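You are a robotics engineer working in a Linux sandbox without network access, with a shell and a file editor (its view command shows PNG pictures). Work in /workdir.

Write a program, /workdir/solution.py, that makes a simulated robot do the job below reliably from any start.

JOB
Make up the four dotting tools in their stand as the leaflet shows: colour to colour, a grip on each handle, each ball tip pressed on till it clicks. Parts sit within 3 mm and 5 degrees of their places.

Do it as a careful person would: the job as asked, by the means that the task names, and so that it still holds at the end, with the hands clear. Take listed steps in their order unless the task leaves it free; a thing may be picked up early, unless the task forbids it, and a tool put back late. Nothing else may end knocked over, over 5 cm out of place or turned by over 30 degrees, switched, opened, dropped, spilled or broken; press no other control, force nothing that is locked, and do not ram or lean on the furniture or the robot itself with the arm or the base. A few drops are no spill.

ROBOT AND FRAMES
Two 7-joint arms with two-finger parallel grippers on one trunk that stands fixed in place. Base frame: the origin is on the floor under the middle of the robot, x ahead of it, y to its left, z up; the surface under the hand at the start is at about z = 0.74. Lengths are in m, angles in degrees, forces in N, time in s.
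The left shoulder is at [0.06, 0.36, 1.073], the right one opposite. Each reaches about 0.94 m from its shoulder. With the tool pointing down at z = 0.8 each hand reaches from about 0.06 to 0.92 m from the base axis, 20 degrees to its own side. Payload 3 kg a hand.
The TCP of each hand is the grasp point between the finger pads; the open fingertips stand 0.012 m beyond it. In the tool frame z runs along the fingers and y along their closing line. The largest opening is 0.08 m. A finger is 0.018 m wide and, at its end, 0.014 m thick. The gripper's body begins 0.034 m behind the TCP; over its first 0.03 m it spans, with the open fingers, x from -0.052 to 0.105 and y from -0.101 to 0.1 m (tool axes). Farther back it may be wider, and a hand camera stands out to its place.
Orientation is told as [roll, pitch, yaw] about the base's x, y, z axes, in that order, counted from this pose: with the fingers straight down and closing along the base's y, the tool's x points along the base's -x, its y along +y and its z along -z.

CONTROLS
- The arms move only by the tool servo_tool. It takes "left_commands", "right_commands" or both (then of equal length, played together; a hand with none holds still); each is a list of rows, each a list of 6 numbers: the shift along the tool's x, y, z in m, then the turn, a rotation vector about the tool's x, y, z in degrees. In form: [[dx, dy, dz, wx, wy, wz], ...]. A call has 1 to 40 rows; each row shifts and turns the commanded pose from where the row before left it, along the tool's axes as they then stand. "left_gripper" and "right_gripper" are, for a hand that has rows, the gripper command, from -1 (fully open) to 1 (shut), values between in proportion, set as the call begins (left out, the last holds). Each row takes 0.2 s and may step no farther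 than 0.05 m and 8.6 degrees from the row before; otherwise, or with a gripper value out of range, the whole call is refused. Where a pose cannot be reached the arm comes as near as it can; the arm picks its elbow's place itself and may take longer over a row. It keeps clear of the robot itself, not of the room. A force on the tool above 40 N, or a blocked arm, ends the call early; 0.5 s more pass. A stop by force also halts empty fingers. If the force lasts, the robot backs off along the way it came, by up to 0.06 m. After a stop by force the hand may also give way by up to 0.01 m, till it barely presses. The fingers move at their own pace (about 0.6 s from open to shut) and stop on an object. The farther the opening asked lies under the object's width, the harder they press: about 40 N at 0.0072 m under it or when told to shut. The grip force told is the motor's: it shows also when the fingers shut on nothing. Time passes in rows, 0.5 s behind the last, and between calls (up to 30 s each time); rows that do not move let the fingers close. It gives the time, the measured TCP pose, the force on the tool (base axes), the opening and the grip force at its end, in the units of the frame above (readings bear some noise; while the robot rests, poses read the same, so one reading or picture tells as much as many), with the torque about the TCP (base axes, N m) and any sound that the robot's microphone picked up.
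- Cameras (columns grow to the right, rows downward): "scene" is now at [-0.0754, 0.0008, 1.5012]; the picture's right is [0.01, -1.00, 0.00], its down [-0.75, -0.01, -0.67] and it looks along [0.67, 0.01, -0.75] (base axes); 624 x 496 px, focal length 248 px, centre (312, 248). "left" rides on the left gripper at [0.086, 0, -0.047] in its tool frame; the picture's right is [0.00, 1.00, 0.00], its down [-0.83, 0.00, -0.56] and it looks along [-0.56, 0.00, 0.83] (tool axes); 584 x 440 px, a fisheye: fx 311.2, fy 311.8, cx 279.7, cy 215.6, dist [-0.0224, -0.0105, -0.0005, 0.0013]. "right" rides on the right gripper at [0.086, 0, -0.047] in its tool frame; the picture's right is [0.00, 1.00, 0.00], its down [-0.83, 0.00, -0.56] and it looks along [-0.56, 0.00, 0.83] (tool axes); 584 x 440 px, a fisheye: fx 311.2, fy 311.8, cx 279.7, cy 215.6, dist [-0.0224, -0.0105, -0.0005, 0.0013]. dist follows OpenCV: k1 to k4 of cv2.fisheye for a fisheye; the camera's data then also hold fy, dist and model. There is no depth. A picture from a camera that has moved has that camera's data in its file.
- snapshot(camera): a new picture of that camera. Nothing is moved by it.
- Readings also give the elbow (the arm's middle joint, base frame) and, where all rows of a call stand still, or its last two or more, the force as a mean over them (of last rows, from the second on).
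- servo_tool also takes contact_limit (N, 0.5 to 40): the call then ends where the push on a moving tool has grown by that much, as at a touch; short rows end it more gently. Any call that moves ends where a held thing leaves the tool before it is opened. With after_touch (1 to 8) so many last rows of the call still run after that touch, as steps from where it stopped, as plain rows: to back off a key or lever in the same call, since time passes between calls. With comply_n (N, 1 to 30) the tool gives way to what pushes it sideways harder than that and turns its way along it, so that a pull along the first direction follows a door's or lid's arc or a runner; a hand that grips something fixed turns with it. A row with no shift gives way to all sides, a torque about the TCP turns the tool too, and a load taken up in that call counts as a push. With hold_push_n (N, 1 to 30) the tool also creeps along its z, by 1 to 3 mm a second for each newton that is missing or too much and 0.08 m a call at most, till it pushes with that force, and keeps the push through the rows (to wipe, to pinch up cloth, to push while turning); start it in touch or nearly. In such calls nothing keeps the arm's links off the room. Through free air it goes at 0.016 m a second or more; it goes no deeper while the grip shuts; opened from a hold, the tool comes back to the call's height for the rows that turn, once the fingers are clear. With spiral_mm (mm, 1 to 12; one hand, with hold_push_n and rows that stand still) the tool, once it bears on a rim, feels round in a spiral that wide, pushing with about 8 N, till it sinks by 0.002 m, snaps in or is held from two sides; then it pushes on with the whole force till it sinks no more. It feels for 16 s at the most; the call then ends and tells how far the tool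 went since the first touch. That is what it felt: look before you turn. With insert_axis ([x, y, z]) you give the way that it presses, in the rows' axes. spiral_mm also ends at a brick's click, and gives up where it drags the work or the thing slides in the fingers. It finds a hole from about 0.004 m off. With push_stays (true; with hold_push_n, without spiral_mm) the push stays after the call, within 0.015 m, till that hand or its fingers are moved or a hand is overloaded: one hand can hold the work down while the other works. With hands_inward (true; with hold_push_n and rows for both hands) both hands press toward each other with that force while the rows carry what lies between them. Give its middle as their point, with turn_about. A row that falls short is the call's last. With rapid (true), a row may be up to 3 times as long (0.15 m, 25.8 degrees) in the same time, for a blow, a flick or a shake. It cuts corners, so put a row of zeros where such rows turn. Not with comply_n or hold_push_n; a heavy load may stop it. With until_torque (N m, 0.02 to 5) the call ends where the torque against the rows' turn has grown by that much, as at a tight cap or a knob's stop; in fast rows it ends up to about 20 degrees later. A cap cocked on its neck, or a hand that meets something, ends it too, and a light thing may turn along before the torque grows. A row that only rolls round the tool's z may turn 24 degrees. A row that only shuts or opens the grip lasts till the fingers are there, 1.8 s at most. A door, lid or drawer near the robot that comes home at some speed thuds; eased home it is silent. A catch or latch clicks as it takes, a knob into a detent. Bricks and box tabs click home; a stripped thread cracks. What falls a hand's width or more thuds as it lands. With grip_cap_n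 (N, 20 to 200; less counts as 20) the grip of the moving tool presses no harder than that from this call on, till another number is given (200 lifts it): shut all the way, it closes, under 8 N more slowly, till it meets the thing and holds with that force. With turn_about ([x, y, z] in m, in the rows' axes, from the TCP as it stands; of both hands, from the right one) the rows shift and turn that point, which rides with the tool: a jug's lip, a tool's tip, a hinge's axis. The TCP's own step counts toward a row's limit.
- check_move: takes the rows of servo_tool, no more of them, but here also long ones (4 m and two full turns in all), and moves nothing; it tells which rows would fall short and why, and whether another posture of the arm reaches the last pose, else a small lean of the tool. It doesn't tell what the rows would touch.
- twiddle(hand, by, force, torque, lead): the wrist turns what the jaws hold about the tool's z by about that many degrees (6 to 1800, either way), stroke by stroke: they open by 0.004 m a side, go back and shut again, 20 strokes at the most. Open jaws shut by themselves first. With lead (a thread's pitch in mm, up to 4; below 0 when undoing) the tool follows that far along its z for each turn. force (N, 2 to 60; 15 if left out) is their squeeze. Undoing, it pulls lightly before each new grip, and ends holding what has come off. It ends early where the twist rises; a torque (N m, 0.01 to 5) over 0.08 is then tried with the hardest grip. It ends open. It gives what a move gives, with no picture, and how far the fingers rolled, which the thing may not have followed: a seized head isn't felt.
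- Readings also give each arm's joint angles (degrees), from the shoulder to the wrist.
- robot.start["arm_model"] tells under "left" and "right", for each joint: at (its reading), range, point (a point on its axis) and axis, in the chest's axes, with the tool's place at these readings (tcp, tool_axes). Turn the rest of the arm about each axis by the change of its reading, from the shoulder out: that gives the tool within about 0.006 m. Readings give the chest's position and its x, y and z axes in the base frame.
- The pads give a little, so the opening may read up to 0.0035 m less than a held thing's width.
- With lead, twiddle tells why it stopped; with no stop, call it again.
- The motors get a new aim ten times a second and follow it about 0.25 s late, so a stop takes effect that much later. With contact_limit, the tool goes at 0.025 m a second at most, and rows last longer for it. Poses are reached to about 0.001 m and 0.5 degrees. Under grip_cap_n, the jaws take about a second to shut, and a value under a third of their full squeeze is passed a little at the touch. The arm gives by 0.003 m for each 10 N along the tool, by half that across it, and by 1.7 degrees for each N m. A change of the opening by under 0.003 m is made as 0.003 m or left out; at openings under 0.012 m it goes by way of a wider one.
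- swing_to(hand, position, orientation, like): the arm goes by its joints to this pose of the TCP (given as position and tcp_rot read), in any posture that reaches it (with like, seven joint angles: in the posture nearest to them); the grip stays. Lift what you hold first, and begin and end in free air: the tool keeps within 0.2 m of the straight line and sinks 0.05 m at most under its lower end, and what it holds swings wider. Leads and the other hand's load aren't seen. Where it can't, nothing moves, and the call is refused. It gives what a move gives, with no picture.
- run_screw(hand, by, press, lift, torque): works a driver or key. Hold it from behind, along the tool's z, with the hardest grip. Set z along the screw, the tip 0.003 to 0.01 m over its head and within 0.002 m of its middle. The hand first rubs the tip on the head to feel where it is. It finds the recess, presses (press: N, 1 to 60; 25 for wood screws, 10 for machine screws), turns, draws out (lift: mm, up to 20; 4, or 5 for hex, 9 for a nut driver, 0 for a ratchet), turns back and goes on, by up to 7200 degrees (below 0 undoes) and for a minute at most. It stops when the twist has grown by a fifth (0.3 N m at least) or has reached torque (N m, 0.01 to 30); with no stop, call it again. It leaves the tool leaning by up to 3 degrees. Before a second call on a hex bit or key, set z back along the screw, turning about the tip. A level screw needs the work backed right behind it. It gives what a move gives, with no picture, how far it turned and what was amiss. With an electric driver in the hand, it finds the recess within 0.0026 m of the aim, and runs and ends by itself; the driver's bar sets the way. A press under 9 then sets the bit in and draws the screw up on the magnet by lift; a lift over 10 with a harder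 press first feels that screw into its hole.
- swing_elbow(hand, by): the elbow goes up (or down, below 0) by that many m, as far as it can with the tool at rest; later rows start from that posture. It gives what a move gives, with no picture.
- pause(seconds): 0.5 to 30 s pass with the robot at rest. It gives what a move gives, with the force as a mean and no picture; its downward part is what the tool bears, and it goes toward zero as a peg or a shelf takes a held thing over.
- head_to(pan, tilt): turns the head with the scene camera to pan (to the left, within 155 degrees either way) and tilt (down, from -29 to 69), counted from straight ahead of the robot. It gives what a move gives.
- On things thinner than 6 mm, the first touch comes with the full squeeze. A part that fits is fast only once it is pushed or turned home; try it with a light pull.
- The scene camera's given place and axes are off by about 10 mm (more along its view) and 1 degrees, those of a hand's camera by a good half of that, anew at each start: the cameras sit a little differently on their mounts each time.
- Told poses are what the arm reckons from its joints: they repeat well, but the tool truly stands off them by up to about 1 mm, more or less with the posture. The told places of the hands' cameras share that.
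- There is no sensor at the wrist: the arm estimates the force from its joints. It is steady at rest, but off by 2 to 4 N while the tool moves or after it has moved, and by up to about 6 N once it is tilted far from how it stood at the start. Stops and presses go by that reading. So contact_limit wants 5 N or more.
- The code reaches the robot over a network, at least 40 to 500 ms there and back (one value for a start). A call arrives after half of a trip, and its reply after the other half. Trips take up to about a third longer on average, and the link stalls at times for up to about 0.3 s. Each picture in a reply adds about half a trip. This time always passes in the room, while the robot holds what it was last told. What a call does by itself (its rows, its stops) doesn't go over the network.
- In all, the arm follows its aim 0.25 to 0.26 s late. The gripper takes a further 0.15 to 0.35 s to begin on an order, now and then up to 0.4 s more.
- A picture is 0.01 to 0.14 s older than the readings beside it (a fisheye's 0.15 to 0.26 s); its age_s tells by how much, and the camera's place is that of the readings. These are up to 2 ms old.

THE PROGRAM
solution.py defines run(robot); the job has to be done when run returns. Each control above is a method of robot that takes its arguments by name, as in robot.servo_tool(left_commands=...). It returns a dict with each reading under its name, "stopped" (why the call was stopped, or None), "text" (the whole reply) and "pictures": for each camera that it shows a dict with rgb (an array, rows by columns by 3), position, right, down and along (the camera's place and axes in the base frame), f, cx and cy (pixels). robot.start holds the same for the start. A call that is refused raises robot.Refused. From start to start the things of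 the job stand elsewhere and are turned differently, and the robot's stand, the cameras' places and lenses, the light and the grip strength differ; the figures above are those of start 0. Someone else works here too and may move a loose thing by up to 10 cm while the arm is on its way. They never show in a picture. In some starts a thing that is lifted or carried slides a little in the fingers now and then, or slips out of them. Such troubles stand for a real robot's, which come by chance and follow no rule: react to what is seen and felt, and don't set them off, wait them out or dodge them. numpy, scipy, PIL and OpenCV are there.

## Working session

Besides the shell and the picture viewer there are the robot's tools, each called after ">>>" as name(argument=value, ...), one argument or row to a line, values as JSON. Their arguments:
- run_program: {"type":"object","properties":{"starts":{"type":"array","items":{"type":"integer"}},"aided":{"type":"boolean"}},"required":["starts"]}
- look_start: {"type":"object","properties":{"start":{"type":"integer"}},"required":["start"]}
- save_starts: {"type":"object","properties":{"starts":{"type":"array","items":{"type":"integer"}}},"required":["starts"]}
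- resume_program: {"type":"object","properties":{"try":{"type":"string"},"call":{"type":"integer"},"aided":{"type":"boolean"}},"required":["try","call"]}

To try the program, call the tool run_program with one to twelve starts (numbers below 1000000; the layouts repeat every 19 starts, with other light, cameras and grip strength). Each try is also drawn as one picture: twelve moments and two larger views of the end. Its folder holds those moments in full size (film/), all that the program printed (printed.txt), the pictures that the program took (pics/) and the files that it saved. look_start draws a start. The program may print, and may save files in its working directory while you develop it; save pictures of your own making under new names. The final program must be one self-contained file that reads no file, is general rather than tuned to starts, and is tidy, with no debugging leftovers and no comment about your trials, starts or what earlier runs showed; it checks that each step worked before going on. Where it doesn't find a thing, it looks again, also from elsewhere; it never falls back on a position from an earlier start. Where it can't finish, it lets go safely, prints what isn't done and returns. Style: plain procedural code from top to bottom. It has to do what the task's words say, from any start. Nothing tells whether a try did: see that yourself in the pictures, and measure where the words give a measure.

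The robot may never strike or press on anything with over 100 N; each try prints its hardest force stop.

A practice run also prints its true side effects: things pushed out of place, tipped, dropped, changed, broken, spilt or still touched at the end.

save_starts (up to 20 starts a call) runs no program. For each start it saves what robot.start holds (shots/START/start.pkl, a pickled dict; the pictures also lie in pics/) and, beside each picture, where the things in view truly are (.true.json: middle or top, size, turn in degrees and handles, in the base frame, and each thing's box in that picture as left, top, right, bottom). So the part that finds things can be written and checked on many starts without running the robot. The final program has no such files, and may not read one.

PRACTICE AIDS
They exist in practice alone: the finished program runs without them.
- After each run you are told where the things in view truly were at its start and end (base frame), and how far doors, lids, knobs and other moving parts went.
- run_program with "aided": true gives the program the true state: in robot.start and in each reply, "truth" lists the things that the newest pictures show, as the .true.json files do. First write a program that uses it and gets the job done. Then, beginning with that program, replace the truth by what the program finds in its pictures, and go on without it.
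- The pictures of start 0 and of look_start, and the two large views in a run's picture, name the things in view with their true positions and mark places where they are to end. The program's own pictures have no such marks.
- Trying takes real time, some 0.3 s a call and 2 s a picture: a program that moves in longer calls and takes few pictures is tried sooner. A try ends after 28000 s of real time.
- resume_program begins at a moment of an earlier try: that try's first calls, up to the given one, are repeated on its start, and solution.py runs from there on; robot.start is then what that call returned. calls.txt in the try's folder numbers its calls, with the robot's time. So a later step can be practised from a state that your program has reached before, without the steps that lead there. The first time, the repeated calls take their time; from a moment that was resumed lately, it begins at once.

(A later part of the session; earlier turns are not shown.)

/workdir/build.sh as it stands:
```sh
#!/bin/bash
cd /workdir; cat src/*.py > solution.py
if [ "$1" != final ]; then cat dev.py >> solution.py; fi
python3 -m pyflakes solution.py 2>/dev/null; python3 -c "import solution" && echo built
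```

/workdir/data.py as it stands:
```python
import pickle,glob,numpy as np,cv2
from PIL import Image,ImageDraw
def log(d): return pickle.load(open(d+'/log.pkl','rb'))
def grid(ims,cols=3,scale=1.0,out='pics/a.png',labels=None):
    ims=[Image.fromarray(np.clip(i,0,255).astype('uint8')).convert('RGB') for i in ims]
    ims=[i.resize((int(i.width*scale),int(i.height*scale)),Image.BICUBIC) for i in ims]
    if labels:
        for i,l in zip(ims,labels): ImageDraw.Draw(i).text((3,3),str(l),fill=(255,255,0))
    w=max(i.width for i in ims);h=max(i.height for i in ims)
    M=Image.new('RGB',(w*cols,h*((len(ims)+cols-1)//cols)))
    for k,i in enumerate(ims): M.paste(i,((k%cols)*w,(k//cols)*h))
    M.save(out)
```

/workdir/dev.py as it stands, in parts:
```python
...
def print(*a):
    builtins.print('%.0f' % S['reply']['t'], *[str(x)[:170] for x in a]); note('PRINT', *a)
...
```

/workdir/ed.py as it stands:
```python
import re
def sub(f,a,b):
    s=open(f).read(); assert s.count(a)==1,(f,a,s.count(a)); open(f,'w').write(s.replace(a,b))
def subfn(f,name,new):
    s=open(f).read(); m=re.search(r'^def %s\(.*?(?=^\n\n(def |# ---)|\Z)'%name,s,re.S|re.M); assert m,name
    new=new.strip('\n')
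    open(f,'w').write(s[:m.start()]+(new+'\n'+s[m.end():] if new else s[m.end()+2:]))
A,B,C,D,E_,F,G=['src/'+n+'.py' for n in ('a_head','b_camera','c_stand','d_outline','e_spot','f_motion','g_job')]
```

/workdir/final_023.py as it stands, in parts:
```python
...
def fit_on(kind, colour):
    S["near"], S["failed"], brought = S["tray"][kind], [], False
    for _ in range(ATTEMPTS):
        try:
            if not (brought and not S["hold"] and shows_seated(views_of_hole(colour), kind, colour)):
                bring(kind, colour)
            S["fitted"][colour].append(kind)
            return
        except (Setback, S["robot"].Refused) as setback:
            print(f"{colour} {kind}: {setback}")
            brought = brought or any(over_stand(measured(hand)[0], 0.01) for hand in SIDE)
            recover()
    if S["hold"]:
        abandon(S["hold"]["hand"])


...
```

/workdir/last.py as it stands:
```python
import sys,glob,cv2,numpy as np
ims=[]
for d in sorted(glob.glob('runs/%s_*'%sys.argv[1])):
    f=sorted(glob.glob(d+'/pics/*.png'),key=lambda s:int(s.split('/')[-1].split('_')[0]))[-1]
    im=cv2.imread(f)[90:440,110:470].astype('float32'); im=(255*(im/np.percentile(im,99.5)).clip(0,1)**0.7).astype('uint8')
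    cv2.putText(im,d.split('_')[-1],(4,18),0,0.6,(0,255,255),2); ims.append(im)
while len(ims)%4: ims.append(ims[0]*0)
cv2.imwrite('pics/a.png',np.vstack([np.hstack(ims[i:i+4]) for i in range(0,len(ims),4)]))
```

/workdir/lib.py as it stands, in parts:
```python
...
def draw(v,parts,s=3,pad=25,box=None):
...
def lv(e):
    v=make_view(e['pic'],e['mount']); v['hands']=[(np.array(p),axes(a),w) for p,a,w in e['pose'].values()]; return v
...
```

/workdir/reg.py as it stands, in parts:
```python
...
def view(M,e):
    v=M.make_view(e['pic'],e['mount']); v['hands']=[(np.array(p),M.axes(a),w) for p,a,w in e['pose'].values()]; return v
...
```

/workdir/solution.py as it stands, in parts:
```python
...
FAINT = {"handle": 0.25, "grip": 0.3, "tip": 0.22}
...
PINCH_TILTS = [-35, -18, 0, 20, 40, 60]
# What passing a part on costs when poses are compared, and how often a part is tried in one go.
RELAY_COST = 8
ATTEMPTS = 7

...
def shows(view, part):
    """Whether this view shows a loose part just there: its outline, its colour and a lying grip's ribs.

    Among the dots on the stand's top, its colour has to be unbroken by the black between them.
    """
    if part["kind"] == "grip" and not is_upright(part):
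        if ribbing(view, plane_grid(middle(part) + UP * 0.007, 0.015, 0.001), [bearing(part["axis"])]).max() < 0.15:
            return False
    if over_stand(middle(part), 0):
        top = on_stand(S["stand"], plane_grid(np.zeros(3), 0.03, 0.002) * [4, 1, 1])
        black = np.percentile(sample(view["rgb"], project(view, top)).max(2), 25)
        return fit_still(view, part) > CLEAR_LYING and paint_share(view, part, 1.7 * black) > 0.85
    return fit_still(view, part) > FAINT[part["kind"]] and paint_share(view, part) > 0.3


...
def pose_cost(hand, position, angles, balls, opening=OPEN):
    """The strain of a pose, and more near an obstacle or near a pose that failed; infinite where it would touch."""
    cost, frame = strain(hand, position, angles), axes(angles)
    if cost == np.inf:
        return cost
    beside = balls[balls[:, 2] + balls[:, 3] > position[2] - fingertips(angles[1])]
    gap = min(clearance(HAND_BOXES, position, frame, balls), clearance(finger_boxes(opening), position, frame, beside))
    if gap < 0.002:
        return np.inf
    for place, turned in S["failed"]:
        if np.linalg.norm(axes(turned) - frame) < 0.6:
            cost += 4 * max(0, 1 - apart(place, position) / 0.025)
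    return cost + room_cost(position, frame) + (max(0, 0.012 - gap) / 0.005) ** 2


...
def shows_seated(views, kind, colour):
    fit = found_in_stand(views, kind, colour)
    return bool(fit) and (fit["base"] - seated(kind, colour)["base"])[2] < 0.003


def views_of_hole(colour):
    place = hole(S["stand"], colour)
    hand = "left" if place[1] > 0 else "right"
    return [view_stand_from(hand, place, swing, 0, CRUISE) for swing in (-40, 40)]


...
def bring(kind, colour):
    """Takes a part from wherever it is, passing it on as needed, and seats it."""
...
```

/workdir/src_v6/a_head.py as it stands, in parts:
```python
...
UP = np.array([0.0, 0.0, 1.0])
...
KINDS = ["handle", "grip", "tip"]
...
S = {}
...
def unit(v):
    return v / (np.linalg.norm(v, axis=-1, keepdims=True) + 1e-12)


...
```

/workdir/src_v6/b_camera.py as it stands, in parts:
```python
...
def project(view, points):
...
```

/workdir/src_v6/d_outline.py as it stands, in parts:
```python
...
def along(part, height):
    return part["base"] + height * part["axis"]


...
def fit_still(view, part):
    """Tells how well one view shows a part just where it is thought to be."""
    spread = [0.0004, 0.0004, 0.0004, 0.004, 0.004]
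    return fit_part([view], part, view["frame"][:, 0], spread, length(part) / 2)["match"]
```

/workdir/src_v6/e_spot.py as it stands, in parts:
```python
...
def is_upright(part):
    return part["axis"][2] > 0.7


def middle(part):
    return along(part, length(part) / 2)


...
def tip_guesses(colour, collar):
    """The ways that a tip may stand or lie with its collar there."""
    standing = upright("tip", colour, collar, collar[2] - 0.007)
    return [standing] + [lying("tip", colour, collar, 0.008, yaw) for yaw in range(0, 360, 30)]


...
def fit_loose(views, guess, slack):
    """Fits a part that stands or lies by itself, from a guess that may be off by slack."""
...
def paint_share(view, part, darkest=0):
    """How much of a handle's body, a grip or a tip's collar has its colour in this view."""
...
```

```bash
cd /workdir; cat > t46.py <<'EOF'
from lib import *
L=log('runs/024_start398'); ims=[];lab=[]
for idx,base in (((218,219),[655.3,-83.3,744.6]),((236,237),[652.3,-77.6,744.5])):
    vs=[lv(L[i]) for i in idx]; S.update(stand=L[idx[0]]['stand'],fitted=L[idx[0]]['fitted'])
    g=dict(kind='tip',colour='blue',base=np.array(base)/1000,axis=UP)
    p=fit_loose(vs,g,0.002); print(p['base']*1000,p['match'],p['stray'],p['support'],fit_still(vs[1],p),paint_share(vs[1],p))
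    fits=[fit_loose(vs,x,0.003) for x in tip_guesses('blue',along(p,0.008))]
    for f in sorted(fits,key=lambda f:-f['support'])[:3]: print('   ',f['base']*1000,f['axis'],round(f['match'],2),round(f['stray'],1),round(f['support'],1))
    t=fit_loose(vs,dict(g,base=np.array([.655,-.08,.74])),0.002); print('  true',t['base']*1000,t['match'],t['support'])
    for v in vs:
        c=project(v,middle(p)).astype(int); ims.append(draw(v,[p],box=(c[0]-60,c[1]-60,c[0]+60,c[1]+60))); lab.append(str(idx))
grid(ims,4,1,labels=lab)
EOF
python3 t46.py
```

```text
[655.12 -79.78 744.18] 0.25696254769938026 1.7806967256079977 1.32984661058163 0.32885902993404637 0.26980036
    [655.19 -79.69 744.68] [0. 0. 1.] 0.26 0.2 1.2
    [661.15 -83.22 751.75] [-0.83  0.56  0.01] 0.11 0.8 -28.4
    [659.43 -84.94 752.37] [-0.57  0.82  0.01] 0.1 0.8 -28.8
  true [654.45 -79.8  740.06] 0.26626324972736487 3.10628069792669
[654.48 -79.54 742.73] 0.24773203573995825 1.5816515817200505 -0.4286452451478906 0.3241388549423083 0.27167687
    [654.43 -79.71 742.04] [0. 0. 1.] 0.26 0.6 1.1
    [644.1  -77.12 751.46] [ 0.9  -0.44  0.  ] 0.09 1.1 -26.9
    [646.84 -71.68 750.25] [ 0.54 -0.84 -0.  ] 0.08 1.2 -31.9
  true [654.17 -80.12 739.72] 0.27000354952352656 3.780670859946521
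```

View /workdir/pics/a.png

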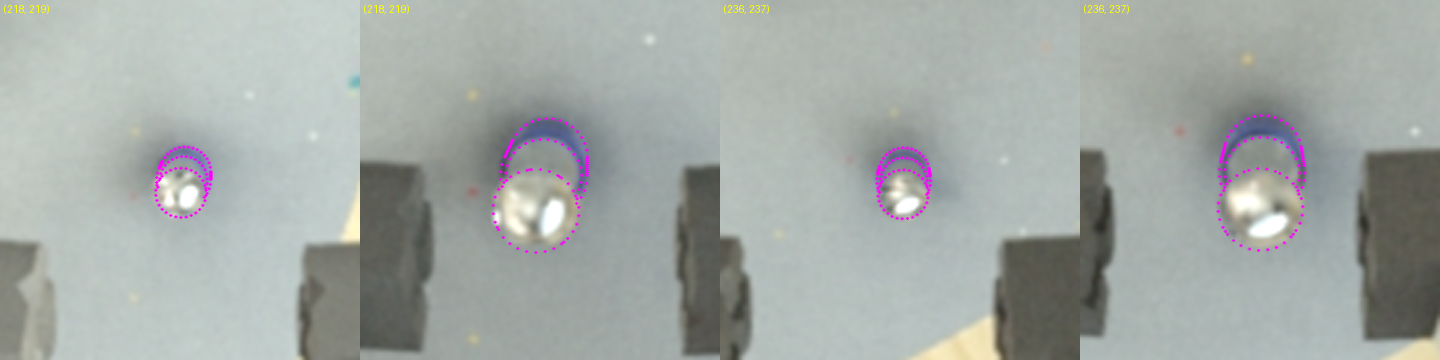

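```bash
cd /workdir; cat > t47.py <<'EOF'
from lib import *
import re,os
rows=[]
for d in sorted(glob.glob('runs/02[0124]_*')+glob.glob('runs/018_*')):
    if not os.path.exists(d+'/out.txt'): continue
    L=log(d); last=None; tilt=None
    for l in open(d+'/out.txt'):
        m=re.search(r"PIC (\d+) ",l)
        if m: last=int(m.group(1))
        m=re.search(r"CLOSE_IN (\w+) (\w+) base(\[.*?\]) axis(\[.*?\]) m=([\d.]+)",l)
        if m:
            p=dict(kind=m.group(1),colour=m.group(2),base=np.array(eval(m.group(3)))/1000,axis=unit(np.array(eval(m.group(4)))))
            e=L[last]; v=lv(e); S.update(stand=e['stand'],fitted=e['fitted'])
            ang=np.degrees(np.arccos(abs(unit(v['position']-middle(p))@p['axis'])))
            rows.append((p['kind'],p['colour'],is_upright(p),round(e['pose'][e['hand']][1][1]),round(ang),paint_share(v,p),fit_still(v,p),d[5:],last))
pickle.dump(rows,open('rows47.pkl','wb'))
for kind in KINDS:
  for up in (True,False):
    for lo,hi in ((0,12),(12,18),(18,25),(25,35),(35,91)):
        r=[x for x in rows if x[0]==kind and x[2]==up and lo<=x[4]<hi]
        if r: print(kind,up,lo,hi,'n',len(r),'tilts',sorted({x[3] for x in r}),'paint',np.percentile([x[5] for x in r],[0,10,50]),'still',np.percentile([x[6] for x in r],[0,10,50]))
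for x in sorted([x for x in rows if x[0]=='tip' and x[2]],key=lambda x:x[5])[:8]: print(x)
EOF
python3 t47.py
```

```text
handle False 25 35 n 1 tilts [0] paint [1. 1. 1.] still [0.83 0.83 0.83]
handle False 35 91 n 211 tilts [0, 20, 40] paint [0.37 0.95 1.  ] still [0.29 0.74 0.81]
grip True 12 18 n 4 tilts [40] paint [1. 1. 1.] still [0.47 0.51 0.61]
grip True 18 25 n 14 tilts [30] paint [1. 1. 1.] still [0.43 0.45 0.56]
grip True 25 35 n 52 tilts [10, 20] paint [1. 1. 1.] still [0.4  0.53 0.59]
grip True 35 91 n 117 tilts [0] paint [1. 1. 1.] still [0.4  0.52 0.58]
grip False 35 91 n 21 tilts [0, 20] paint [1. 1. 1.] still [0.47 0.51 0.65]
tip True 12 18 n 7 tilts [40] paint [0.58 0.58 0.78] still [0.35 0.36 0.45]
tip True 18 25 n 12 tilts [20, 30] paint [0.57 0.65 0.87] still [0.31 0.34 0.5 ]
tip True 25 35 n 25 tilts [10, 20] paint [0.68 0.94 1.  ] still [0.27 0.35 0.5 ]
tip True 35 91 n 97 tilts [0, 10] paint [0.97 1.   1.  ] still [0.33 0.45 0.52]
tip False 35 91 n 91 tilts [-35, -18, 0, 20, 40] paint [0.32 0.84 1.  ] still [0.22 0.47 0.58]
('tip', 'blue', np.True_, 30, 20, np.float32(0.5668203), np.float64(0.4469464559976775), '024_start398', 109)
('tip', 'yellow', np.True_, 40, 16, np.float32(0.5772606), np.float64(0.3683284018743343), '021_start193', 190)
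('tip', 'blue', np.True_, 40, 14, np.float32(0.58809584), np.float64(0.3536613090249908), '020_start17', 222)
('tip', 'red', np.True_, 20, 24, np.float32(0.63625824), np.float64(0.31366265520977804), '021_start199', 477)
('tip', 'red', np.True_, 20, 25, np.float32(0.6775694), np.float64(0.2672664919384794), '021_start199', 182)
('tip', 'yellow', np.True_, 40, 14, np.float32(0.70195913), np.float64(0.5771839568601657), '018_start3', 516)
('tip', 'red', np.True_, 20, 24, np.float32(0.73028964), np.float64(0.33423575160567115), '021_start199', 335)
('tip', 'yellow', np.True_, 40, 14, np.float32(0.7812811), np.float64(0.5799981622475849), '018_start3', 522)
```

```bash
cd /workdir; cp -r src src_v7_retake; cp src_v6/*.py src/; cat > p5.py <<'EOF'
from ed import *
sub(G,'''    S["near"], S["failed"], brought = S["tray"][kind], [], False
    for _ in range(ATTEMPTS):
        try:
            if not (brought and not S["hold"] and shows_seated(views_of_hole(colour), kind, colour)):
                bring(kind, colour)
''','''    """Fits one part. One that was lost over the stand may have landed in its place, but a tip has to have clicked."""
    S["near"], S["failed"], S["clicks"], brought = S["tray"][kind], [], 0, False
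    for _ in range(ATTEMPTS):
        try:
            may_be_on = brought and not S["hold"] and (kind != "tip" or S["clicks"])
            if not (may_be_on and shows_seated(views_of_hole(colour), kind, colour)):
                bring(kind, colour)
''')
sub(G,'''            if cost == np.inf:
                break
            S["near"] = middle(planned)''','''            if cost > MOST_COST:
                break
            S["near"] = middle(planned)''')
sub(A,'''# What passing a part on costs when poses are compared, and how often a part is tried in one go.
RELAY_COST = 8
''','''# When poses are compared: what passing a part on costs, and the most that a grasp may. How often a part is tried.
RELAY_COST = 8
MOST_COST = 60
''')
sub(E_,'''    Among the dots on the stand's top, its colour has to be unbroken by the black between them.
''','''    Seen end on, little of its colour shows. On the stand's top, its colour has to be unbroken by the black there.
''')
sub(E_,'''    return fit_still(view, part) > FAINT[part["kind"]] and paint_share(view, part) > 0.3
''','''    side_on = np.linalg.norm(np.cross(part["axis"], unit(view["position"] - middle(part))))
    return fit_still(view, part) > FAINT[part["kind"]] and paint_share(view, part) > np.clip(0.6 * side_on, 0.1, 0.3)
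''')
EOF
python3 p5.py; ./build.sh final; awk 'length>120{print FILENAME":"FNR": "$0}' src/*.py; diff final_023.py solution.py; grep -h CHOOSE_GRASP runs/02[0124]*/out.txt runs/018*/out.txt | grep -v inf | sed 's/.*CHOOSE_GRASP (\([0-9.]*\),.*m=\([0-9.]*\) .*/\1 \2/' | sort -rn | head -30 | tr '\n' ';'; grep -n "def pick_up" -A14 solution.py
```

```text
built
74c74
< # What passing a part on costs when poses are compared, and how often a part is tried in one go.
---
> # When poses are compared: what passing a part on costs, and the most that a grasp may. How often a part is tried.
75a76
> MOST_COST = 60
579c580
<     Among the dots on the stand's top, its colour has to be unbroken by the black between them.
---
>     Seen end on, little of its colour shows. On the stand's top, its colour has to be unbroken by the black there.
588c589,590
<     return fit_still(view, part) > FAINT[part["kind"]] and paint_share(view, part) > 0.3
---
>     side_on = np.linalg.norm(np.cross(part["axis"], unit(view["position"] - middle(part))))
>     return fit_still(view, part) > FAINT[part["kind"]] and paint_share(view, part) > np.clip(0.6 * side_on, 0.1, 0.3)
1195c1197
<             if cost == np.inf:
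---
>             if cost > MOST_COST:
1500c1502,1503
<     S["near"], S["failed"], brought = S["tray"][kind], [], False
---
>     """Fits one part. One that was lost over the stand may have landed in its place, but a tip has to have clicked."""
>     S["near"], S["failed"], S["clicks"], brought = S["tray"][kind], [], 0, False
1503c1506,1507
<             if not (brought and not S["hold"] and shows_seated(views_of_hole(colour), kind, colour)):
---
>             may_be_on = brought and not S["hold"] and (kind != "tip" or S["clicks"])
>             if not (may_be_on and shows_seated(views_of_hole(colour), kind, colour)):
765.7 0.36;762.7 0.38;583.9 0.35;577.8 0.35;456.5 0.28;341.8 0.34;322.2 0.37;275.2 0.35;187.8 0.21;179.5 0.22;36.5 0.73;33.8 0.73;32.7 0.72;29.1 0.72;28.5 0.75;25.6 0.71;25.6 0.68;25.5 0.79;24.8 0.52;23.9 0.34;23.4 0.76;23.2 0.59;22.7 0.61;21.8 0.69;21.8 0.47;21.0 0.25;20.9 0.64;20.6 0.34;20.6 0.33;20.5 0.71;1191:def pick_up(kind, colour):
1192-    for part, views in sightings_of(kind, "grey" if kind == "grip" else colour):
1193-        balls = obstacles_round(views, part)
1194-        S["wood"] = woodwork(views, part) if S["failed"] and middle(part)[2] < STAND_TOP else np.zeros((0, 3))
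1195-        for _ in range(2):
1196-            cost, planned, grasp = choose_grasp(part, colour, balls)
1197-            if cost > MOST_COST:
1198-                break
1199-            S["near"] = middle(planned)
1200-            part, views = close_in(planned, grasp)
1201-            if part["axis"] @ planned["axis"] > 0.9:
1202-                return push_clear(part, grasp) if grasp["way"] == "push" else take(part, grasp, views)
1203-    raise Setback(f"no {kind} was found that a hand can take")
1204-
1205-
```

```bash
cd /workdir; python3 - <<'EOF'
from lib import *
L=log('runs/024_start398')
for idx,base in (((218,219),[655.3,-83.3,744.6]),((236,237),[652.3,-77.6,744.5])):
    vs=[lv(L[i]) for i in idx]; S.update(stand=L[idx[0]]['stand'],fitted=L[idx[0]]['fitted'])
    p=fit_loose(vs,dict(kind='tip',colour='blue',base=np.array(base)/1000,axis=UP),0.002); print(shows(vs[1],p))
EOF
cp solution.py final_025.py; grep -c "pickle\|open(" solution.py
```

```text
True
True
0
```

>>> run_program(
  starts=[399,400,401,402,403,404,405,408,412,413,415,417],
)

```text
start 399: the program ran to its end; ended at 664 s after 493 calls; force stops 0; side effects: none; picture: runs/025_start399/film.png
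truly, at the start (base frame, m): tool stand middle [0.604, 0.046, 0.759], turned -28.0 degrees; red tool handle middle [0.648, 0.373, 0.758], turned 96.0 degrees; grey finger grip middle [0.56, -0.218, 0.76], turned -105.0 degrees; yellow tool handle middle [0.663, 0.224, 0.758], turned 96.0 degrees; grey finger grip middle [0.547, -0.267, 0.76], turned -105.0 degrees; green tool handle middle [0.658, 0.273, 0.758], turned 96.0 degrees; grey finger grip middle [0.534, -0.315, 0.76], turned -105.0 degrees; blue tool handle middle [0.653, 0.323, 0.758], turned 96.0 degrees; grey finger grip middle [0.52, -0.363, 0.76], turned -105.0 degrees; red ball tip middle [0.601, -0.333, 0.763], turned 75.0 degrees; yellow ball tip middle [0.614, -0.285, 0.764], turned 75.0 degrees; green ball tip middle [0.627, -0.237, 0.766], turned 75.0 degrees; blue ball tip middle [0.588, -0.382, 0.768], turned 75.0 degrees; tip tray middle [0.574, -0.3, 0.745], turned -105.0 degrees; handle tray middle [0.66, 0.298, 0.749], turned -84.0 degrees; leaflet middle [0.891, -0.004, 0.873], turned -96.0 degrees
truly, at the end (base frame, m): tool stand middle [0.604, 0.046, 0.759], turned -28.0 degrees; red tool handle middle [0.526, 0.093, 0.8], turned 29.0 degrees; grey finger grip middle [0.58, 0.065, 0.827], turned -93.0 degrees; yellow tool handle middle [0.58, 0.065, 0.8], turned 29.0 degrees; grey finger grip middle [0.686, 0.009, 0.827], turned -100.0 degrees; green tool handle middle [0.633, 0.037, 0.8], turned 30.0 degrees; grey finger grip middle [0.633, 0.037, 0.827], turned -22.0 degrees; blue tool handle middle [0.686, 0.009, 0.8], turned 22.0 degrees; grey finger grip middle [0.527, 0.093, 0.827], turned -75.0 degrees; red ball tip middle [0.527, 0.093, 0.86], turned 106.0 degrees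; yellow ball tip middle [0.58, 0.065, 0.861], turned 81.0 degrees; green ball tip middle [0.633, 0.037, 0.863], turned 73.0 degrees; blue ball tip middle [0.686, 0.009, 0.865], turned 80.0 degrees; yellow fabric paint middle [0.56, 0.5, 0.779], turned -60.0 degrees; tip tray middle [0.574, -0.299, 0.745], turned -105.0 degrees; pink fabric paint middle [0.56, 0.565, 0.779], turned -75.0 degrees
All four tools are made up.

start 400: the program ran to its end; ended at 728 s after 541 calls; force stops 0; side effects: none; picture: runs/025_start400/film.png
truly, at the start (base frame, m): tool stand middle [0.735, 0.035, 0.759], turned -31.0 degrees; red tool handle middle [0.67, 0.369, 0.758], turned 80.0 degrees; grey finger grip middle [0.598, -0.21, 0.76], turned -100.0 degrees; yellow tool handle middle [0.644, 0.221, 0.758], turned 80.0 degrees; grey finger grip middle [0.589, -0.26, 0.76], turned -100.0 degrees; green tool handle middle [0.653, 0.27, 0.758], turned 80.0 degrees; grey finger grip middle [0.581, -0.309, 0.76], turned -100.0 degrees; blue tool handle middle [0.662, 0.32, 0.758], turned 80.0 degrees; grey finger grip middle [0.572, -0.358, 0.76], turned -100.0 degrees; red ball tip middle [0.65, -0.321, 0.763], turned 80.0 degrees; yellow ball tip middle [0.658, -0.271, 0.764], turned 80.0 degrees; green ball tip middle [0.667, -0.222, 0.766], turned 80.0 degrees; blue ball tip middle [0.641, -0.37, 0.768], turned 80.0 degrees; tip tray middle [0.62, -0.29, 0.745], turned -100.0 degrees; handle tray middle [0.662, 0.294, 0.749], turned -100.0 degrees; leaflet middle [0.998, 0.025, 0.873], turned -84.0 degrees
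truly, at the end (base frame, m): tool stand middle [0.735, 0.035, 0.759], turned -31.0 degrees; red tool handle middle [0.661, 0.087, 0.8], turned 22.0 degrees; grey finger grip middle [0.713, 0.056, 0.827], turned -94.0 degrees; yellow tool handle middle [0.713, 0.056, 0.8], turned 26.0 degrees; grey finger grip middle [0.815, -0.007, 0.827], turned 50.0 degrees; green tool handle middle [0.764, 0.025, 0.8], turned 179.0 degrees; grey finger grip middle [0.764, 0.024, 0.827], turned 152.0 degrees; blue tool handle middle [0.815, -0.007, 0.8], turned -176.0 degrees; grey finger grip middle [0.661, 0.087, 0.827], turned -76.0 degrees; red ball tip middle [0.661, 0.087, 0.86], turned 104.0 degrees; yellow ball tip middle [0.713, 0.056, 0.861], turned 80.0 degrees; green ball tip middle [0.764, 0.025, 0.863], turned -118.0 degrees; blue ball tip middle [0.815, -0.007, 0.865], turned -47.0 degrees; yellow fabric paint middle [0.61, 0.5, 0.779], turned -60.0 degrees; tip tray middle [0.62, -0.29, 0.745], turned -100.0 degrees; pink fabric paint middle [0.61, 0.565, 0.779], turned -75.0 degrees
All four tools are made up.

start 401: the program ran to its end; ended at 749 s after 490 calls; force stops 0; side effects: none; picture: runs/025_start401/film.png
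truly, at the start (base frame, m): tool stand middle [0.598, -0.055, 0.759], turned -155.0 degrees; red tool handle middle [0.529, 0.303, 0.758], turned 84.0 degrees; grey finger grip middle [0.493, -0.232, 0.76], turned -79.0 degrees; yellow tool handle middle [0.513, 0.154, 0.758], turned 84.0 degrees; grey finger grip middle [0.502, -0.281, 0.76], turned -79.0 degrees; green tool handle middle [0.518, 0.204, 0.758], turned 84.0 degrees; grey finger grip middle [0.512, -0.331, 0.76], turned -79.0 degrees; blue tool handle middle [0.524, 0.254, 0.758], turned 84.0 degrees; grey finger grip middle [0.521, -0.38, 0.76], turned -79.0 degrees; red ball tip middle [0.581, -0.317, 0.763], turned 101.0 degrees; yellow ball tip middle [0.571, -0.268, 0.764], turned 101.0 degrees; green ball tip middle [0.562, -0.219, 0.766], turned 101.0 degrees; blue ball tip middle [0.59, -0.366, 0.768], turned 101.0 degrees; tip tray middle [0.542, -0.299, 0.745], turned -79.0 degrees; handle tray middle [0.525, 0.228, 0.749], turned -96.0 degrees
truly, at the end (base frame, m): tool stand middle [0.598, -0.055, 0.759], turned -155.0 degrees; red tool handle middle [0.682, -0.022, 0.8], turned 22.0 degrees; grey finger grip middle [0.573, -0.073, 0.827], turned -67.0 degrees; yellow tool handle middle [0.627, -0.047, 0.8], turned 20.0 degrees; grey finger grip middle [0.681, -0.022, 0.827], turned -103.0 degrees; green tool handle middle [0.573, -0.073, 0.8], turned 23.0 degrees; grey finger grip middle [0.627, -0.048, 0.827], turned -18.0 degrees; blue tool handle middle [0.519, -0.098, 0.8], turned 23.0 degrees; grey finger grip middle [0.518, -0.098, 0.827], turned -49.0 degrees; red ball tip middle [0.682, -0.022, 0.86], turned 166.0 degrees; yellow ball tip middle [0.627, -0.048, 0.861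], turned 161.0 degrees; green ball tip middle [0.573, -0.073, 0.863], turned 113.0 degrees; blue ball tip middle [0.519, -0.099, 0.865], turned 128.0 degrees; yellow fabric paint middle [0.51, 0.5, 0.779], turned -60.0 degrees; tip tray middle [0.541, -0.3, 0.745], turned -79.0 degrees; pink fabric paint middle [0.51, 0.565, 0.779], turned -75.0 degrees
All four tools are made up.

start 402: the program ran to its end; ended at 1191 s after 745 calls; force stops 0; side effects: none; picture: runs/025_start402/film.png
truly, at the start (base frame, m): tool stand middle [0.868, 0.019, 0.759], turned 94.0 degrees; red tool handle middle [0.7, 0.323, 0.758], turned 93.0 degrees; grey finger grip middle [0.739, -0.199, 0.76], turned -74.0 degrees; yellow tool handle middle [0.709, 0.173, 0.758], turned 93.0 degrees; grey finger grip middle [0.753, -0.247, 0.76], turned -74.0 degrees; green tool handle middle [0.706, 0.223, 0.758], turned 93.0 degrees; grey finger grip middle [0.766, -0.295, 0.76], turned -74.0 degrees; blue tool handle middle [0.703, 0.273, 0.758], turned 93.0 degrees; grey finger grip middle [0.779, -0.343, 0.76], turned -74.0 degrees; red ball tip middle [0.833, -0.276, 0.763], turned 106.0 degrees; yellow ball tip middle [0.82, -0.228, 0.764], turned 106.0 degrees; green ball tip middle [0.807, -0.18, 0.766], turned 106.0 degrees; blue ball tip middle [0.847, -0.325, 0.768], turned 106.0 degrees; handle tray middle [0.709, 0.248, 0.749], turned -87.0 degrees; tip tray middle [0.793, -0.262, 0.745], turned -74.0 degrees; yellow fabric paint middle [0.71, 0.5, 0.779], turned -60.0 degrees
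truly, at the end (base frame, m): tool stand middle [0.868, 0.019, 0.759], turned 94.0 degrees; red tool handle middle [0.867, -0.071, 0.8], turned -168.0 degrees; grey finger grip middle [0.864, -0.011, 0.827], turned -92.0 degrees; yellow tool handle middle [0.864, -0.011, 0.8], turned -176.0 degrees; grey finger grip middle [0.868, -0.071, 0.827], turned 46.0 degrees; green tool handle middle [0.86, 0.049, 0.8], turned -8.0 degrees; grey finger grip middle [0.856, 0.109, 0.827], turned 81.0 degrees; blue tool handle middle [0.856, 0.109, 0.8], turned -2.0 degrees; grey finger grip middle [0.86, 0.049, 0.827], turned -21.0 degrees; red ball tip middle [0.867, -0.071, 0.86], turned 166.0 degrees; yellow ball tip middle [0.864, -0.012, 0.861], turned 148.0 degrees; green ball tip middle [0.859, 0.048, 0.863], turned 148.0 degrees; blue ball tip middle [0.856, 0.109, 0.865], turned -13.0 degrees; yellow fabric paint middle [0.71, 0.5, 0.779], turned -60.0 degrees; fabric paint caddy middle [0.625, 0.57, 0.753], turned -90.0 degrees; pink fabric paint middle [0.71, 0.565, 0.779], turned -75.0 degrees
green grip: the grip is no longer where it was seen
All four tools are made up.

start 403: the program ran to its end; ended at 715 s after 506 calls; force stops 0; side effects: none; picture: runs/025_start403/film.png
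truly, at the start (base frame, m): tool stand middle [0.763, -0.136, 0.759], turned 98.0 degrees; red tool handle middle [0.716, 0.252, 0.758], turned 76.0 degrees; grey finger grip middle [0.554, -0.24, 0.76], turned -98.0 degrees; yellow tool handle middle [0.681, 0.106, 0.758], turned 76.0 degrees; grey finger grip middle [0.547, -0.29, 0.76], turned -98.0 degrees; green tool handle middle [0.693, 0.155, 0.758], turned 76.0 degrees; grey finger grip middle [0.541, -0.339, 0.76], turned -98.0 degrees; blue tool handle middle [0.705, 0.203, 0.758], turned 76.0 degrees; grey finger grip middle [0.534, -0.389, 0.76], turned -98.0 degrees; red ball tip middle [0.61, -0.349, 0.763], turned 82.0 degrees; yellow ball tip middle [0.617, -0.299, 0.764], turned 82.0 degrees; green ball tip middle [0.624, -0.25, 0.766], turned 82.0 degrees; blue ball tip middle [0.603, -0.398, 0.768], turned 82.0 degrees; tip tray middle [0.579, -0.319, 0.745], turned -98.0 degrees
truly, at the end (base frame, m): tool stand middle [0.763, -0.136, 0.759], turned 98.0 degrees; red tool handle middle [0.77, -0.226, 0.8], turned 1.0 degrees; grey finger grip middle [0.746, -0.048, 0.827], turned -104.0 degrees; yellow tool handle middle [0.762, -0.167, 0.8], turned 21.0 degrees; grey finger grip middle [0.753, -0.107, 0.827], turned -91.0 degrees; green tool handle middle [0.753, -0.107, 0.8], turned 29.0 degrees; grey finger grip middle [0.761, -0.167, 0.827], turned -92.0 degrees; blue tool handle middle [0.745, -0.048, 0.8], turned 19.0 degrees; grey finger grip middle [0.77, -0.226, 0.827], turned -50.0 degrees; red ball tip middle [0.77, -0.226, 0.86], turned 124.0 degrees; yellow ball tip middle [0.762, -0.167, 0.861], turned 95.0 degrees; green ball tip middle [0.754, -0.107, 0.863], turned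 100.0 degrees; blue ball tip middle [0.745, -0.048, 0.865], turned 143.0 degrees; yellow fabric paint middle [0.56, 0.45, 0.779], turned -60.0 degrees; pink fabric paint middle [0.56, 0.515, 0.779], turned -75.0 degrees; tip tray middle [0.578, -0.319, 0.745], turned -97.0 degrees
All four tools are made up.

start 404: the program ran to its end; ended at 807 s after 497 calls; force stops 0; side effects: none; picture: runs/025_start404/film.png
truly, at the start (base frame, m): tool stand middle [0.701, 0.055, 0.759], turned -19.0 degrees; red tool handle middle [0.713, 0.355, 0.758], turned 103.0 degrees; grey finger grip middle [0.595, -0.162, 0.76], turned -79.0 degrees; yellow tool handle middle [0.746, 0.209, 0.758], turned 103.0 degrees; grey finger grip middle [0.605, -0.211, 0.76], turned -79.0 degrees; green tool handle middle [0.735, 0.258, 0.758], turned 103.0 degrees; grey finger grip middle [0.615, -0.26, 0.76], turned -79.0 degrees; blue tool handle middle [0.724, 0.306, 0.758], turned 103.0 degrees; grey finger grip middle [0.624, -0.309, 0.76], turned -79.0 degrees; red ball tip middle [0.683, -0.246, 0.763], turned 101.0 degrees; yellow ball tip middle [0.673, -0.197, 0.764], turned 101.0 degrees; green ball tip middle [0.663, -0.148, 0.766], turned 101.0 degrees; blue ball tip middle [0.693, -0.295, 0.768], turned 101.0 degrees; handle tray middle [0.734, 0.283, 0.749], turned -77.0 degrees; tip tray middle [0.644, -0.228, 0.745], turned -79.0 degrees; yellow fabric paint middle [0.61, 0.5, 0.779], turned -60.0 degrees
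truly, at the end (base frame, m): tool stand middle [0.701, 0.054, 0.759], turned -19.0 degrees; red tool handle middle [0.618, 0.089, 0.8], turned 31.0 degrees; grey finger grip middle [0.618, 0.089, 0.827], turned -63.0 degrees; yellow tool handle middle [0.675, 0.07, 0.8], turned 27.0 degrees; grey finger grip middle [0.675, 0.07, 0.827], turned -95.0 degrees; green tool handle middle [0.731, 0.051, 0.8], turned 166.0 degrees; grey finger grip middle [0.789, 0.031, 0.827], turned 155.0 degrees; blue tool handle middle [0.789, 0.031, 0.8], turned -174.0 degrees; grey finger grip middle [0.731, 0.051, 0.827], turned 90.0 degrees; red ball tip middle [0.618, 0.089, 0.86], turned 125.0 degrees; yellow ball tip middle [0.675, 0.07, 0.861], turned 89.0 degrees; green ball tip middle [0.731, 0.05, 0.863], turned -133.0 degrees; blue ball tip middle [0.789, 0.031, 0.865], turned -42.0 degrees; yellow fabric paint middle [0.61, 0.5, 0.779], turned -60.0 degrees; pink fabric paint middle [0.61, 0.565, 0.779], turned -75.0 degrees; fabric paint caddy middle [0.525, 0.57, 0.753], turned -90.0 degrees
All four tools are made up.

start 405: the program ran to its end; ended at 733 s after 503 calls; force stops 0; side effects: none; picture: runs/025_start405/film.png
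truly, at the start (base frame, m): tool stand middle [0.672, -0.026, 0.759], turned 89.0 degrees; red tool handle middle [0.568, 0.327, 0.758], turned 67.0 degrees; grey finger grip middle [0.53, -0.291, 0.76], turned -98.0 degrees; yellow tool handle middle [0.509, 0.189, 0.758], turned 67.0 degrees; grey finger grip middle [0.522, -0.34, 0.76], turned -98.0 degrees; green tool handle middle [0.529, 0.235, 0.758], turned 67.0 degrees; grey finger grip middle [0.515, -0.39, 0.76], turned -98.0 degrees; blue tool handle middle [0.548, 0.281, 0.758], turned 67.0 degrees; grey finger grip middle [0.508, -0.439, 0.76], turned -98.0 degrees; red ball tip middle [0.584, -0.4, 0.763], turned 82.0 degrees; yellow ball tip middle [0.592, -0.35, 0.764], turned 82.0 degrees; green ball tip middle [0.599, -0.301, 0.766], turned 82.0 degrees; blue ball tip middle [0.577, -0.449, 0.768], turned 82.0 degrees; tip tray middle [0.553, -0.37, 0.745], turned -98.0 degrees; handle tray middle [0.542, 0.256, 0.749], turned -113.0 degrees
truly, at the end (base frame, m): tool stand middle [0.672, -0.026, 0.759], turned 89.0 degrees; red tool handle middle [0.664, -0.117, 0.8], turned 16.0 degrees; grey finger grip middle [0.668, 0.064, 0.827], turned -98.0 degrees; yellow tool handle middle [0.665, -0.057, 0.8], turned 17.0 degrees; grey finger grip middle [0.667, 0.003, 0.827], turned -99.0 degrees; green tool handle middle [0.667, 0.003, 0.8], turned 24.0 degrees; grey finger grip middle [0.665, -0.057, 0.827], turned -99.0 degrees; blue tool handle middle [0.668, 0.064, 0.8], turned 28.0 degrees; grey finger grip middle [0.663, -0.117, 0.827], turned -4.0 degrees; red ball tip middle [0.664, -0.116, 0.86], turned 147.0 degrees; yellow ball tip middle [0.665, -0.056, 0.861], turned 94.0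 degrees; green ball tip middle [0.667, 0.004, 0.863], turned 87.0 degrees; blue ball tip middle [0.668, 0.064, 0.865], turned -158.0 degrees; yellow fabric paint middle [0.51, 0.45, 0.779], turned -60.0 degrees; pink fabric paint middle [0.51, 0.515, 0.779], turned -75.0 degrees; tip tray middle [0.554, -0.37, 0.745], turned -98.0 degrees
All four tools are made up.

start 408: the program ran to its end; ended at 908 s after 581 calls; force stops 0; side effects: none; picture: runs/025_start408/film.png
truly, at the start (base frame, m): tool stand middle [0.725, 0.05, 0.759], turned 176.0 degrees; red tool handle middle [0.645, 0.358, 0.758], turned 121.0 degrees; grey finger grip middle [0.632, -0.18, 0.76], turned -112.0 degrees; yellow tool handle middle [0.723, 0.23, 0.758], turned 121.0 degrees; grey finger grip middle [0.613, -0.227, 0.76], turned -112.0 degrees; green tool handle middle [0.697, 0.272, 0.758], turned 121.0 degrees; grey finger grip middle [0.594, -0.273, 0.76], turned -112.0 degrees; blue tool handle middle [0.671, 0.315, 0.758], turned 121.0 degrees; grey finger grip middle [0.575, -0.319, 0.76], turned -112.0 degrees; red ball tip middle [0.659, -0.3, 0.763], turned 68.0 degrees; yellow ball tip middle [0.678, -0.253, 0.764], turned 68.0 degrees; green ball tip middle [0.697, -0.207, 0.766], turned 68.0 degrees; blue ball tip middle [0.64, -0.346, 0.768], turned 68.0 degrees; tip tray middle [0.636, -0.263, 0.745], turned -112.0 degrees; handle tray middle [0.688, 0.296, 0.749], turned -59.0 degrees
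truly, at the end (base frame, m): tool stand middle [0.725, 0.05, 0.759], turned 176.0 degrees; red tool handle middle [0.814, 0.038, 0.8], turned -167.0 degrees; grey finger grip middle [0.635, 0.05, 0.827], turned -95.0 degrees; yellow tool handle middle [0.755, 0.042, 0.8], turned -178.0 degrees; grey finger grip middle [0.755, 0.042, 0.827], turned 62.0 degrees; green tool handle middle [0.695, 0.046, 0.8], turned 22.0 degrees; grey finger grip middle [0.815, 0.038, 0.827], turned 25.0 degrees; blue tool handle middle [0.635, 0.05, 0.8], turned 29.0 degrees; grey finger grip middle [0.695, 0.047, 0.827], turned -89.0 degrees; red ball tip middle [0.814, 0.038, 0.86], turned -131.0 degrees; yellow ball tip middle [0.755, 0.042, 0.861], turned -130.0 degrees; green ball tip middle [0.695, 0.046, 0.863], turned 84.0 degrees; blue ball tip middle [0.635, 0.05, 0.865], turned 102.0 degrees; yellow fabric paint middle [0.61, 0.5, 0.779], turned -60.0 degrees; pink fabric paint middle [0.61, 0.565, 0.779], turned -75.0 degrees; fabric paint caddy middle [0.525, 0.57, 0.753], turned -90.0 degrees
All four tools are made up.

start 412: the program ran to its end; ended at 863 s after 571 calls; force stops 0; side effects: none; picture: runs/025_start412/film.png
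truly, at the start (base frame, m): tool stand middle [0.787, -0.025, 0.759], turned 105.0 degrees; red tool handle middle [0.579, 0.322, 0.758], turned 112.0 degrees; grey finger grip middle [0.633, -0.225, 0.76], turned -103.0 degrees; yellow tool handle middle [0.635, 0.183, 0.758], turned 112.0 degrees; grey finger grip middle [0.622, -0.274, 0.76], turned -103.0 degrees; green tool handle middle [0.616, 0.229, 0.758], turned 112.0 degrees; grey finger grip middle [0.611, -0.323, 0.76], turned -103.0 degrees; blue tool handle middle [0.598, 0.275, 0.758], turned 112.0 degrees; grey finger grip middle [0.6, -0.372, 0.76], turned -103.0 degrees; red ball tip middle [0.68, -0.338, 0.763], turned 77.0 degrees; yellow ball tip middle [0.691, -0.289, 0.764], turned 77.0 degrees; green ball tip middle [0.701, -0.241, 0.766], turned 77.0 degrees; blue ball tip middle [0.669, -0.387, 0.768], turned 77.0 degrees; handle tray middle [0.611, 0.254, 0.749], turned -68.0 degrees; tip tray middle [0.651, -0.306, 0.745], turned -103.0 degrees
truly, at the end (base frame, m): tool stand middle [0.787, -0.025, 0.759], turned 105.0 degrees; red tool handle middle [0.804, -0.114, 0.8], turned 3.0 degrees; grey finger grip middle [0.774, 0.003, 0.827], turned 48.0 degrees; yellow tool handle middle [0.789, -0.055, 0.8], turned 151.0 degrees; grey finger grip middle [0.759, 0.061, 0.827], turned 35.0 degrees; green tool handle middle [0.774, 0.003, 0.8], turned -164.0 degrees; grey finger grip middle [0.789, -0.055, 0.827], turned -8.0 degrees; blue tool handle middle [0.759, 0.061, 0.8], turned 178.0 degrees; grey finger grip middle [0.804, -0.113, 0.827], turned -61.0 degrees; red ball tip middle [0.803, -0.114, 0.86], turned 59.0 degrees; yellow ball tip middle [0.788, -0.055, 0.861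], turned -151.0 degrees; green ball tip middle [0.773, 0.003, 0.863], turned -157.0 degrees; blue ball tip middle [0.758, 0.062, 0.865], turned -55.0 degrees; yellow fabric paint middle [0.61, 0.5, 0.779], turned -60.0 degrees; pink fabric paint middle [0.61, 0.565, 0.779], turned -75.0 degrees; tip tray middle [0.65, -0.306, 0.745], turned -103.0 degrees
All four tools are made up.

start 413: the program ran to its end; ended at 813 s after 503 calls; force stops 0; side effects: none; picture: runs/025_start413/film.png
truly, at the start (base frame, m): tool stand middle [0.716, 0.003, 0.759], turned 166.0 degrees; red tool handle middle [0.724, 0.373, 0.758], turned 107.0 degrees; grey finger grip middle [0.61, -0.172, 0.76], turned -78.0 degrees; yellow tool handle middle [0.767, 0.229, 0.758], turned 107.0 degrees; grey finger grip middle [0.62, -0.221, 0.76], turned -78.0 degrees; green tool handle middle [0.753, 0.277, 0.758], turned 106.0 degrees; grey finger grip middle [0.631, -0.27, 0.76], turned -78.0 degrees; blue tool handle middle [0.739, 0.325, 0.758], turned 106.0 degrees; grey finger grip middle [0.641, -0.319, 0.76], turned -78.0 degrees; red ball tip middle [0.699, -0.255, 0.763], turned 102.0 degrees; yellow ball tip middle [0.689, -0.206, 0.764], turned 102.0 degrees; green ball tip middle [0.678, -0.157, 0.766], turned 102.0 degrees; blue ball tip middle [0.71, -0.304, 0.768], turned 102.0 degrees; tip tray middle [0.66, -0.238, 0.745], turned -78.0 degrees; handle tray middle [0.75, 0.302, 0.749], turned -73.0 degrees; yellow fabric paint middle [0.61, 0.5, 0.779], turned -60.0 degrees
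truly, at the end (base frame, m): tool stand middle [0.716, 0.003, 0.759], turned 166.0 degrees; red tool handle middle [0.802, -0.025, 0.8], turned 173.0 degrees; grey finger grip middle [0.628, 0.018, 0.827], turned -60.0 degrees; yellow tool handle middle [0.744, -0.01, 0.8], turned 14.0 degrees; grey finger grip middle [0.686, 0.004, 0.827], turned -101.0 degrees; green tool handle middle [0.686, 0.004, 0.8], turned 23.0 degrees; grey finger grip middle [0.802, -0.025, 0.827], turned 151.0 degrees; blue tool handle middle [0.628, 0.018, 0.8], turned 26.0 degrees; grey finger grip middle [0.745, -0.01, 0.827], turned -60.0 degrees; red ball tip middle [0.802, -0.025, 0.86], turned -156.0 degrees; yellow ball tip middle [0.744, -0.01, 0.861], turned 78.0 degrees; green ball tip middle [0.686, 0.004, 0.863], turned 112.0 degrees; blue ball tip middle [0.628, 0.018, 0.865], turned 133.0 degrees; yellow fabric paint middle [0.61, 0.5, 0.779], turned -60.0 degrees; pink fabric paint middle [0.61, 0.565, 0.779], turned -75.0 degrees; fabric paint caddy middle [0.525, 0.57, 0.753], turned -90.0 degrees
All four tools are made up.

start 415: the program ran to its end; ended at 790 s after 543 calls; force stops 0; side effects: none; picture: runs/025_start415/film.png
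truly, at the start (base frame, m): tool stand middle [0.749, -0.039, 0.759], turned 175.0 degrees; red tool handle middle [0.735, 0.32, 0.758], turned 83.0 degrees; grey finger grip middle [0.728, -0.268, 0.76], turned -101.0 degrees; yellow tool handle middle [0.716, 0.171, 0.758], turned 83.0 degrees; grey finger grip middle [0.718, -0.317, 0.76], turned -101.0 degrees; green tool handle middle [0.722, 0.221, 0.758], turned 83.0 degrees; grey finger grip middle [0.709, -0.366, 0.76], turned -101.0 degrees; blue tool handle middle [0.728, 0.27, 0.758], turned 83.0 degrees; grey finger grip middle [0.699, -0.415, 0.76], turned -101.0 degrees; red ball tip middle [0.777, -0.379, 0.763], turned 79.0 degrees; yellow ball tip middle [0.787, -0.33, 0.764], turned 79.0 degrees; green ball tip middle [0.796, -0.281, 0.766], turned 79.0 degrees; blue ball tip middle [0.768, -0.428, 0.768], turned 79.0 degrees; tip tray middle [0.748, -0.348, 0.745], turned -101.0 degrees
truly, at the end (base frame, m): tool stand middle [0.749, -0.039, 0.759], turned 175.0 degrees; red tool handle middle [0.838, -0.052, 0.8], turned 155.0 degrees; grey finger grip middle [0.838, -0.052, 0.827], turned 67.0 degrees; yellow tool handle middle [0.778, -0.047, 0.8], turned 17.0 degrees; grey finger grip middle [0.778, -0.047, 0.827], turned -107.0 degrees; green tool handle middle [0.719, -0.042, 0.8], turned 16.0 degrees; grey finger grip middle [0.659, -0.037, 0.827], turned -77.0 degrees; blue tool handle middle [0.659, -0.037, 0.8], turned 23.0 degrees; grey finger grip middle [0.719, -0.042, 0.827], turned -22.0 degrees; red ball tip middle [0.838, -0.052, 0.86], turned 156.0 degrees; yellow ball tip middle [0.778, -0.047, 0.861], turned 73.0 degrees; green ball tip middle [0.718, -0.041,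 0.863], turned 99.0 degrees; blue ball tip middle [0.659, -0.038, 0.865], turned 169.0 degrees; yellow fabric paint middle [0.66, 0.45, 0.779], turned -60.0 degrees; fabric paint caddy middle [0.575, 0.52, 0.753], turned -90.0 degrees; pink fabric paint middle [0.66, 0.515, 0.779], turned -75.0 degrees
red handle: the left hand was stopped: stopped in row 1 (left hand): the held thing left the tool; the commanded pose is now the measured one
green grip: the grip is no longer where it was seen
All four tools are made up.

start 417: the program ran to its end; ended at 671 s after 505 calls; force stops 0; side effects: none; picture: runs/025_start417/film.png
truly, at the start (base frame, m): tool stand middle [0.752, 0.019, 0.759], turned -27.0 degrees; red tool handle middle [0.79, 0.369, 0.758], turned 98.0 degrees; grey finger grip middle [0.63, -0.214, 0.76], turned -60.0 degrees; yellow tool handle middle [0.81, 0.22, 0.758], turned 98.0 degrees; grey finger grip middle [0.655, -0.257, 0.76], turned -60.0 degrees; green tool handle middle [0.803, 0.269, 0.758], turned 98.0 degrees; grey finger grip middle [0.679, -0.3, 0.76], turned -60.0 degrees; blue tool handle middle [0.797, 0.319, 0.758], turned 98.0 degrees; grey finger grip middle [0.704, -0.344, 0.76], turned -60.0 degrees; red ball tip middle [0.74, -0.266, 0.763], turned 120.0 degrees; yellow ball tip middle [0.715, -0.222, 0.764], turned 120.0 degrees; green ball tip middle [0.691, -0.179, 0.766], turned 120.0 degrees; blue ball tip middle [0.765, -0.309, 0.768], turned 120.0 degrees; tip tray middle [0.697, -0.261, 0.745], turned -60.0 degrees
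truly, at the end (base frame, m): tool stand middle [0.752, 0.019, 0.759], turned -27.0 degrees; red tool handle middle [0.675, 0.065, 0.8], turned 28.0 degrees; grey finger grip middle [0.675, 0.065, 0.827], turned -42.0 degrees; yellow tool handle middle [0.728, 0.038, 0.8], turned 17.0 degrees; grey finger grip middle [0.781, 0.01, 0.827], turned 149.0 degrees; green tool handle middle [0.782, 0.01, 0.8], turned 172.0 degrees; grey finger grip middle [0.835, -0.017, 0.827], turned 149.0 degrees; blue tool handle middle [0.835, -0.017, 0.8], turned -178.0 degrees; grey finger grip middle [0.728, 0.038, 0.827], turned -41.0 degrees; red ball tip middle [0.675, 0.065, 0.86], turned 145.0 degrees; yellow ball tip middle [0.727, 0.037, 0.861], turned 155.0 degrees; green ball tip middle [0.781, 0.01, 0.863], turned -134.0 degrees; blue ball tip middle [0.835, -0.017, 0.865], turned 23.0 degrees; yellow fabric paint middle [0.66, 0.5, 0.779], turned -60.0 degrees; fabric paint caddy middle [0.575, 0.57, 0.753], turned -90.0 degrees; pink fabric paint middle [0.66, 0.565, 0.779], turned -75.0 degrees
All four tools are made up.
```

```bash
cd /workdir; cmp solution.py final_025.py && cmp solution.py runs/025_start415/solution.py && echo same; python3 last.py 025; cp pics/a.png pics/b.png; python3 - <<'EOF'
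import glob,cv2,numpy as np
fs=sorted(glob.glob('runs/025_start415/pics/*.png'),key=lambda s:int(s.split('/')[-1].split('_')[0]))
fs=[f for f in fs if 'scene' not in f][11:27]
ims=[]
for f in fs:
    im=cv2.resize(cv2.imread(f),None,fx=0.6,fy=0.6,interpolation=cv2.INTER_AREA); cv2.putText(im,f.split('/')[-1],(4,18),0,0.6,(0,255,255),2); ims.append(im)
cv2.imwrite('pics/a.png',np.vstack([np.hstack(ims[i:i+4]) for i in range(0,16,4)]))
EOF
grep -n "pause" runs/025_start415/calls.txt
```

```text
same
48:48 76.0 s pause
316:316 472.3 s pause
538:538 782.3 s pause
```

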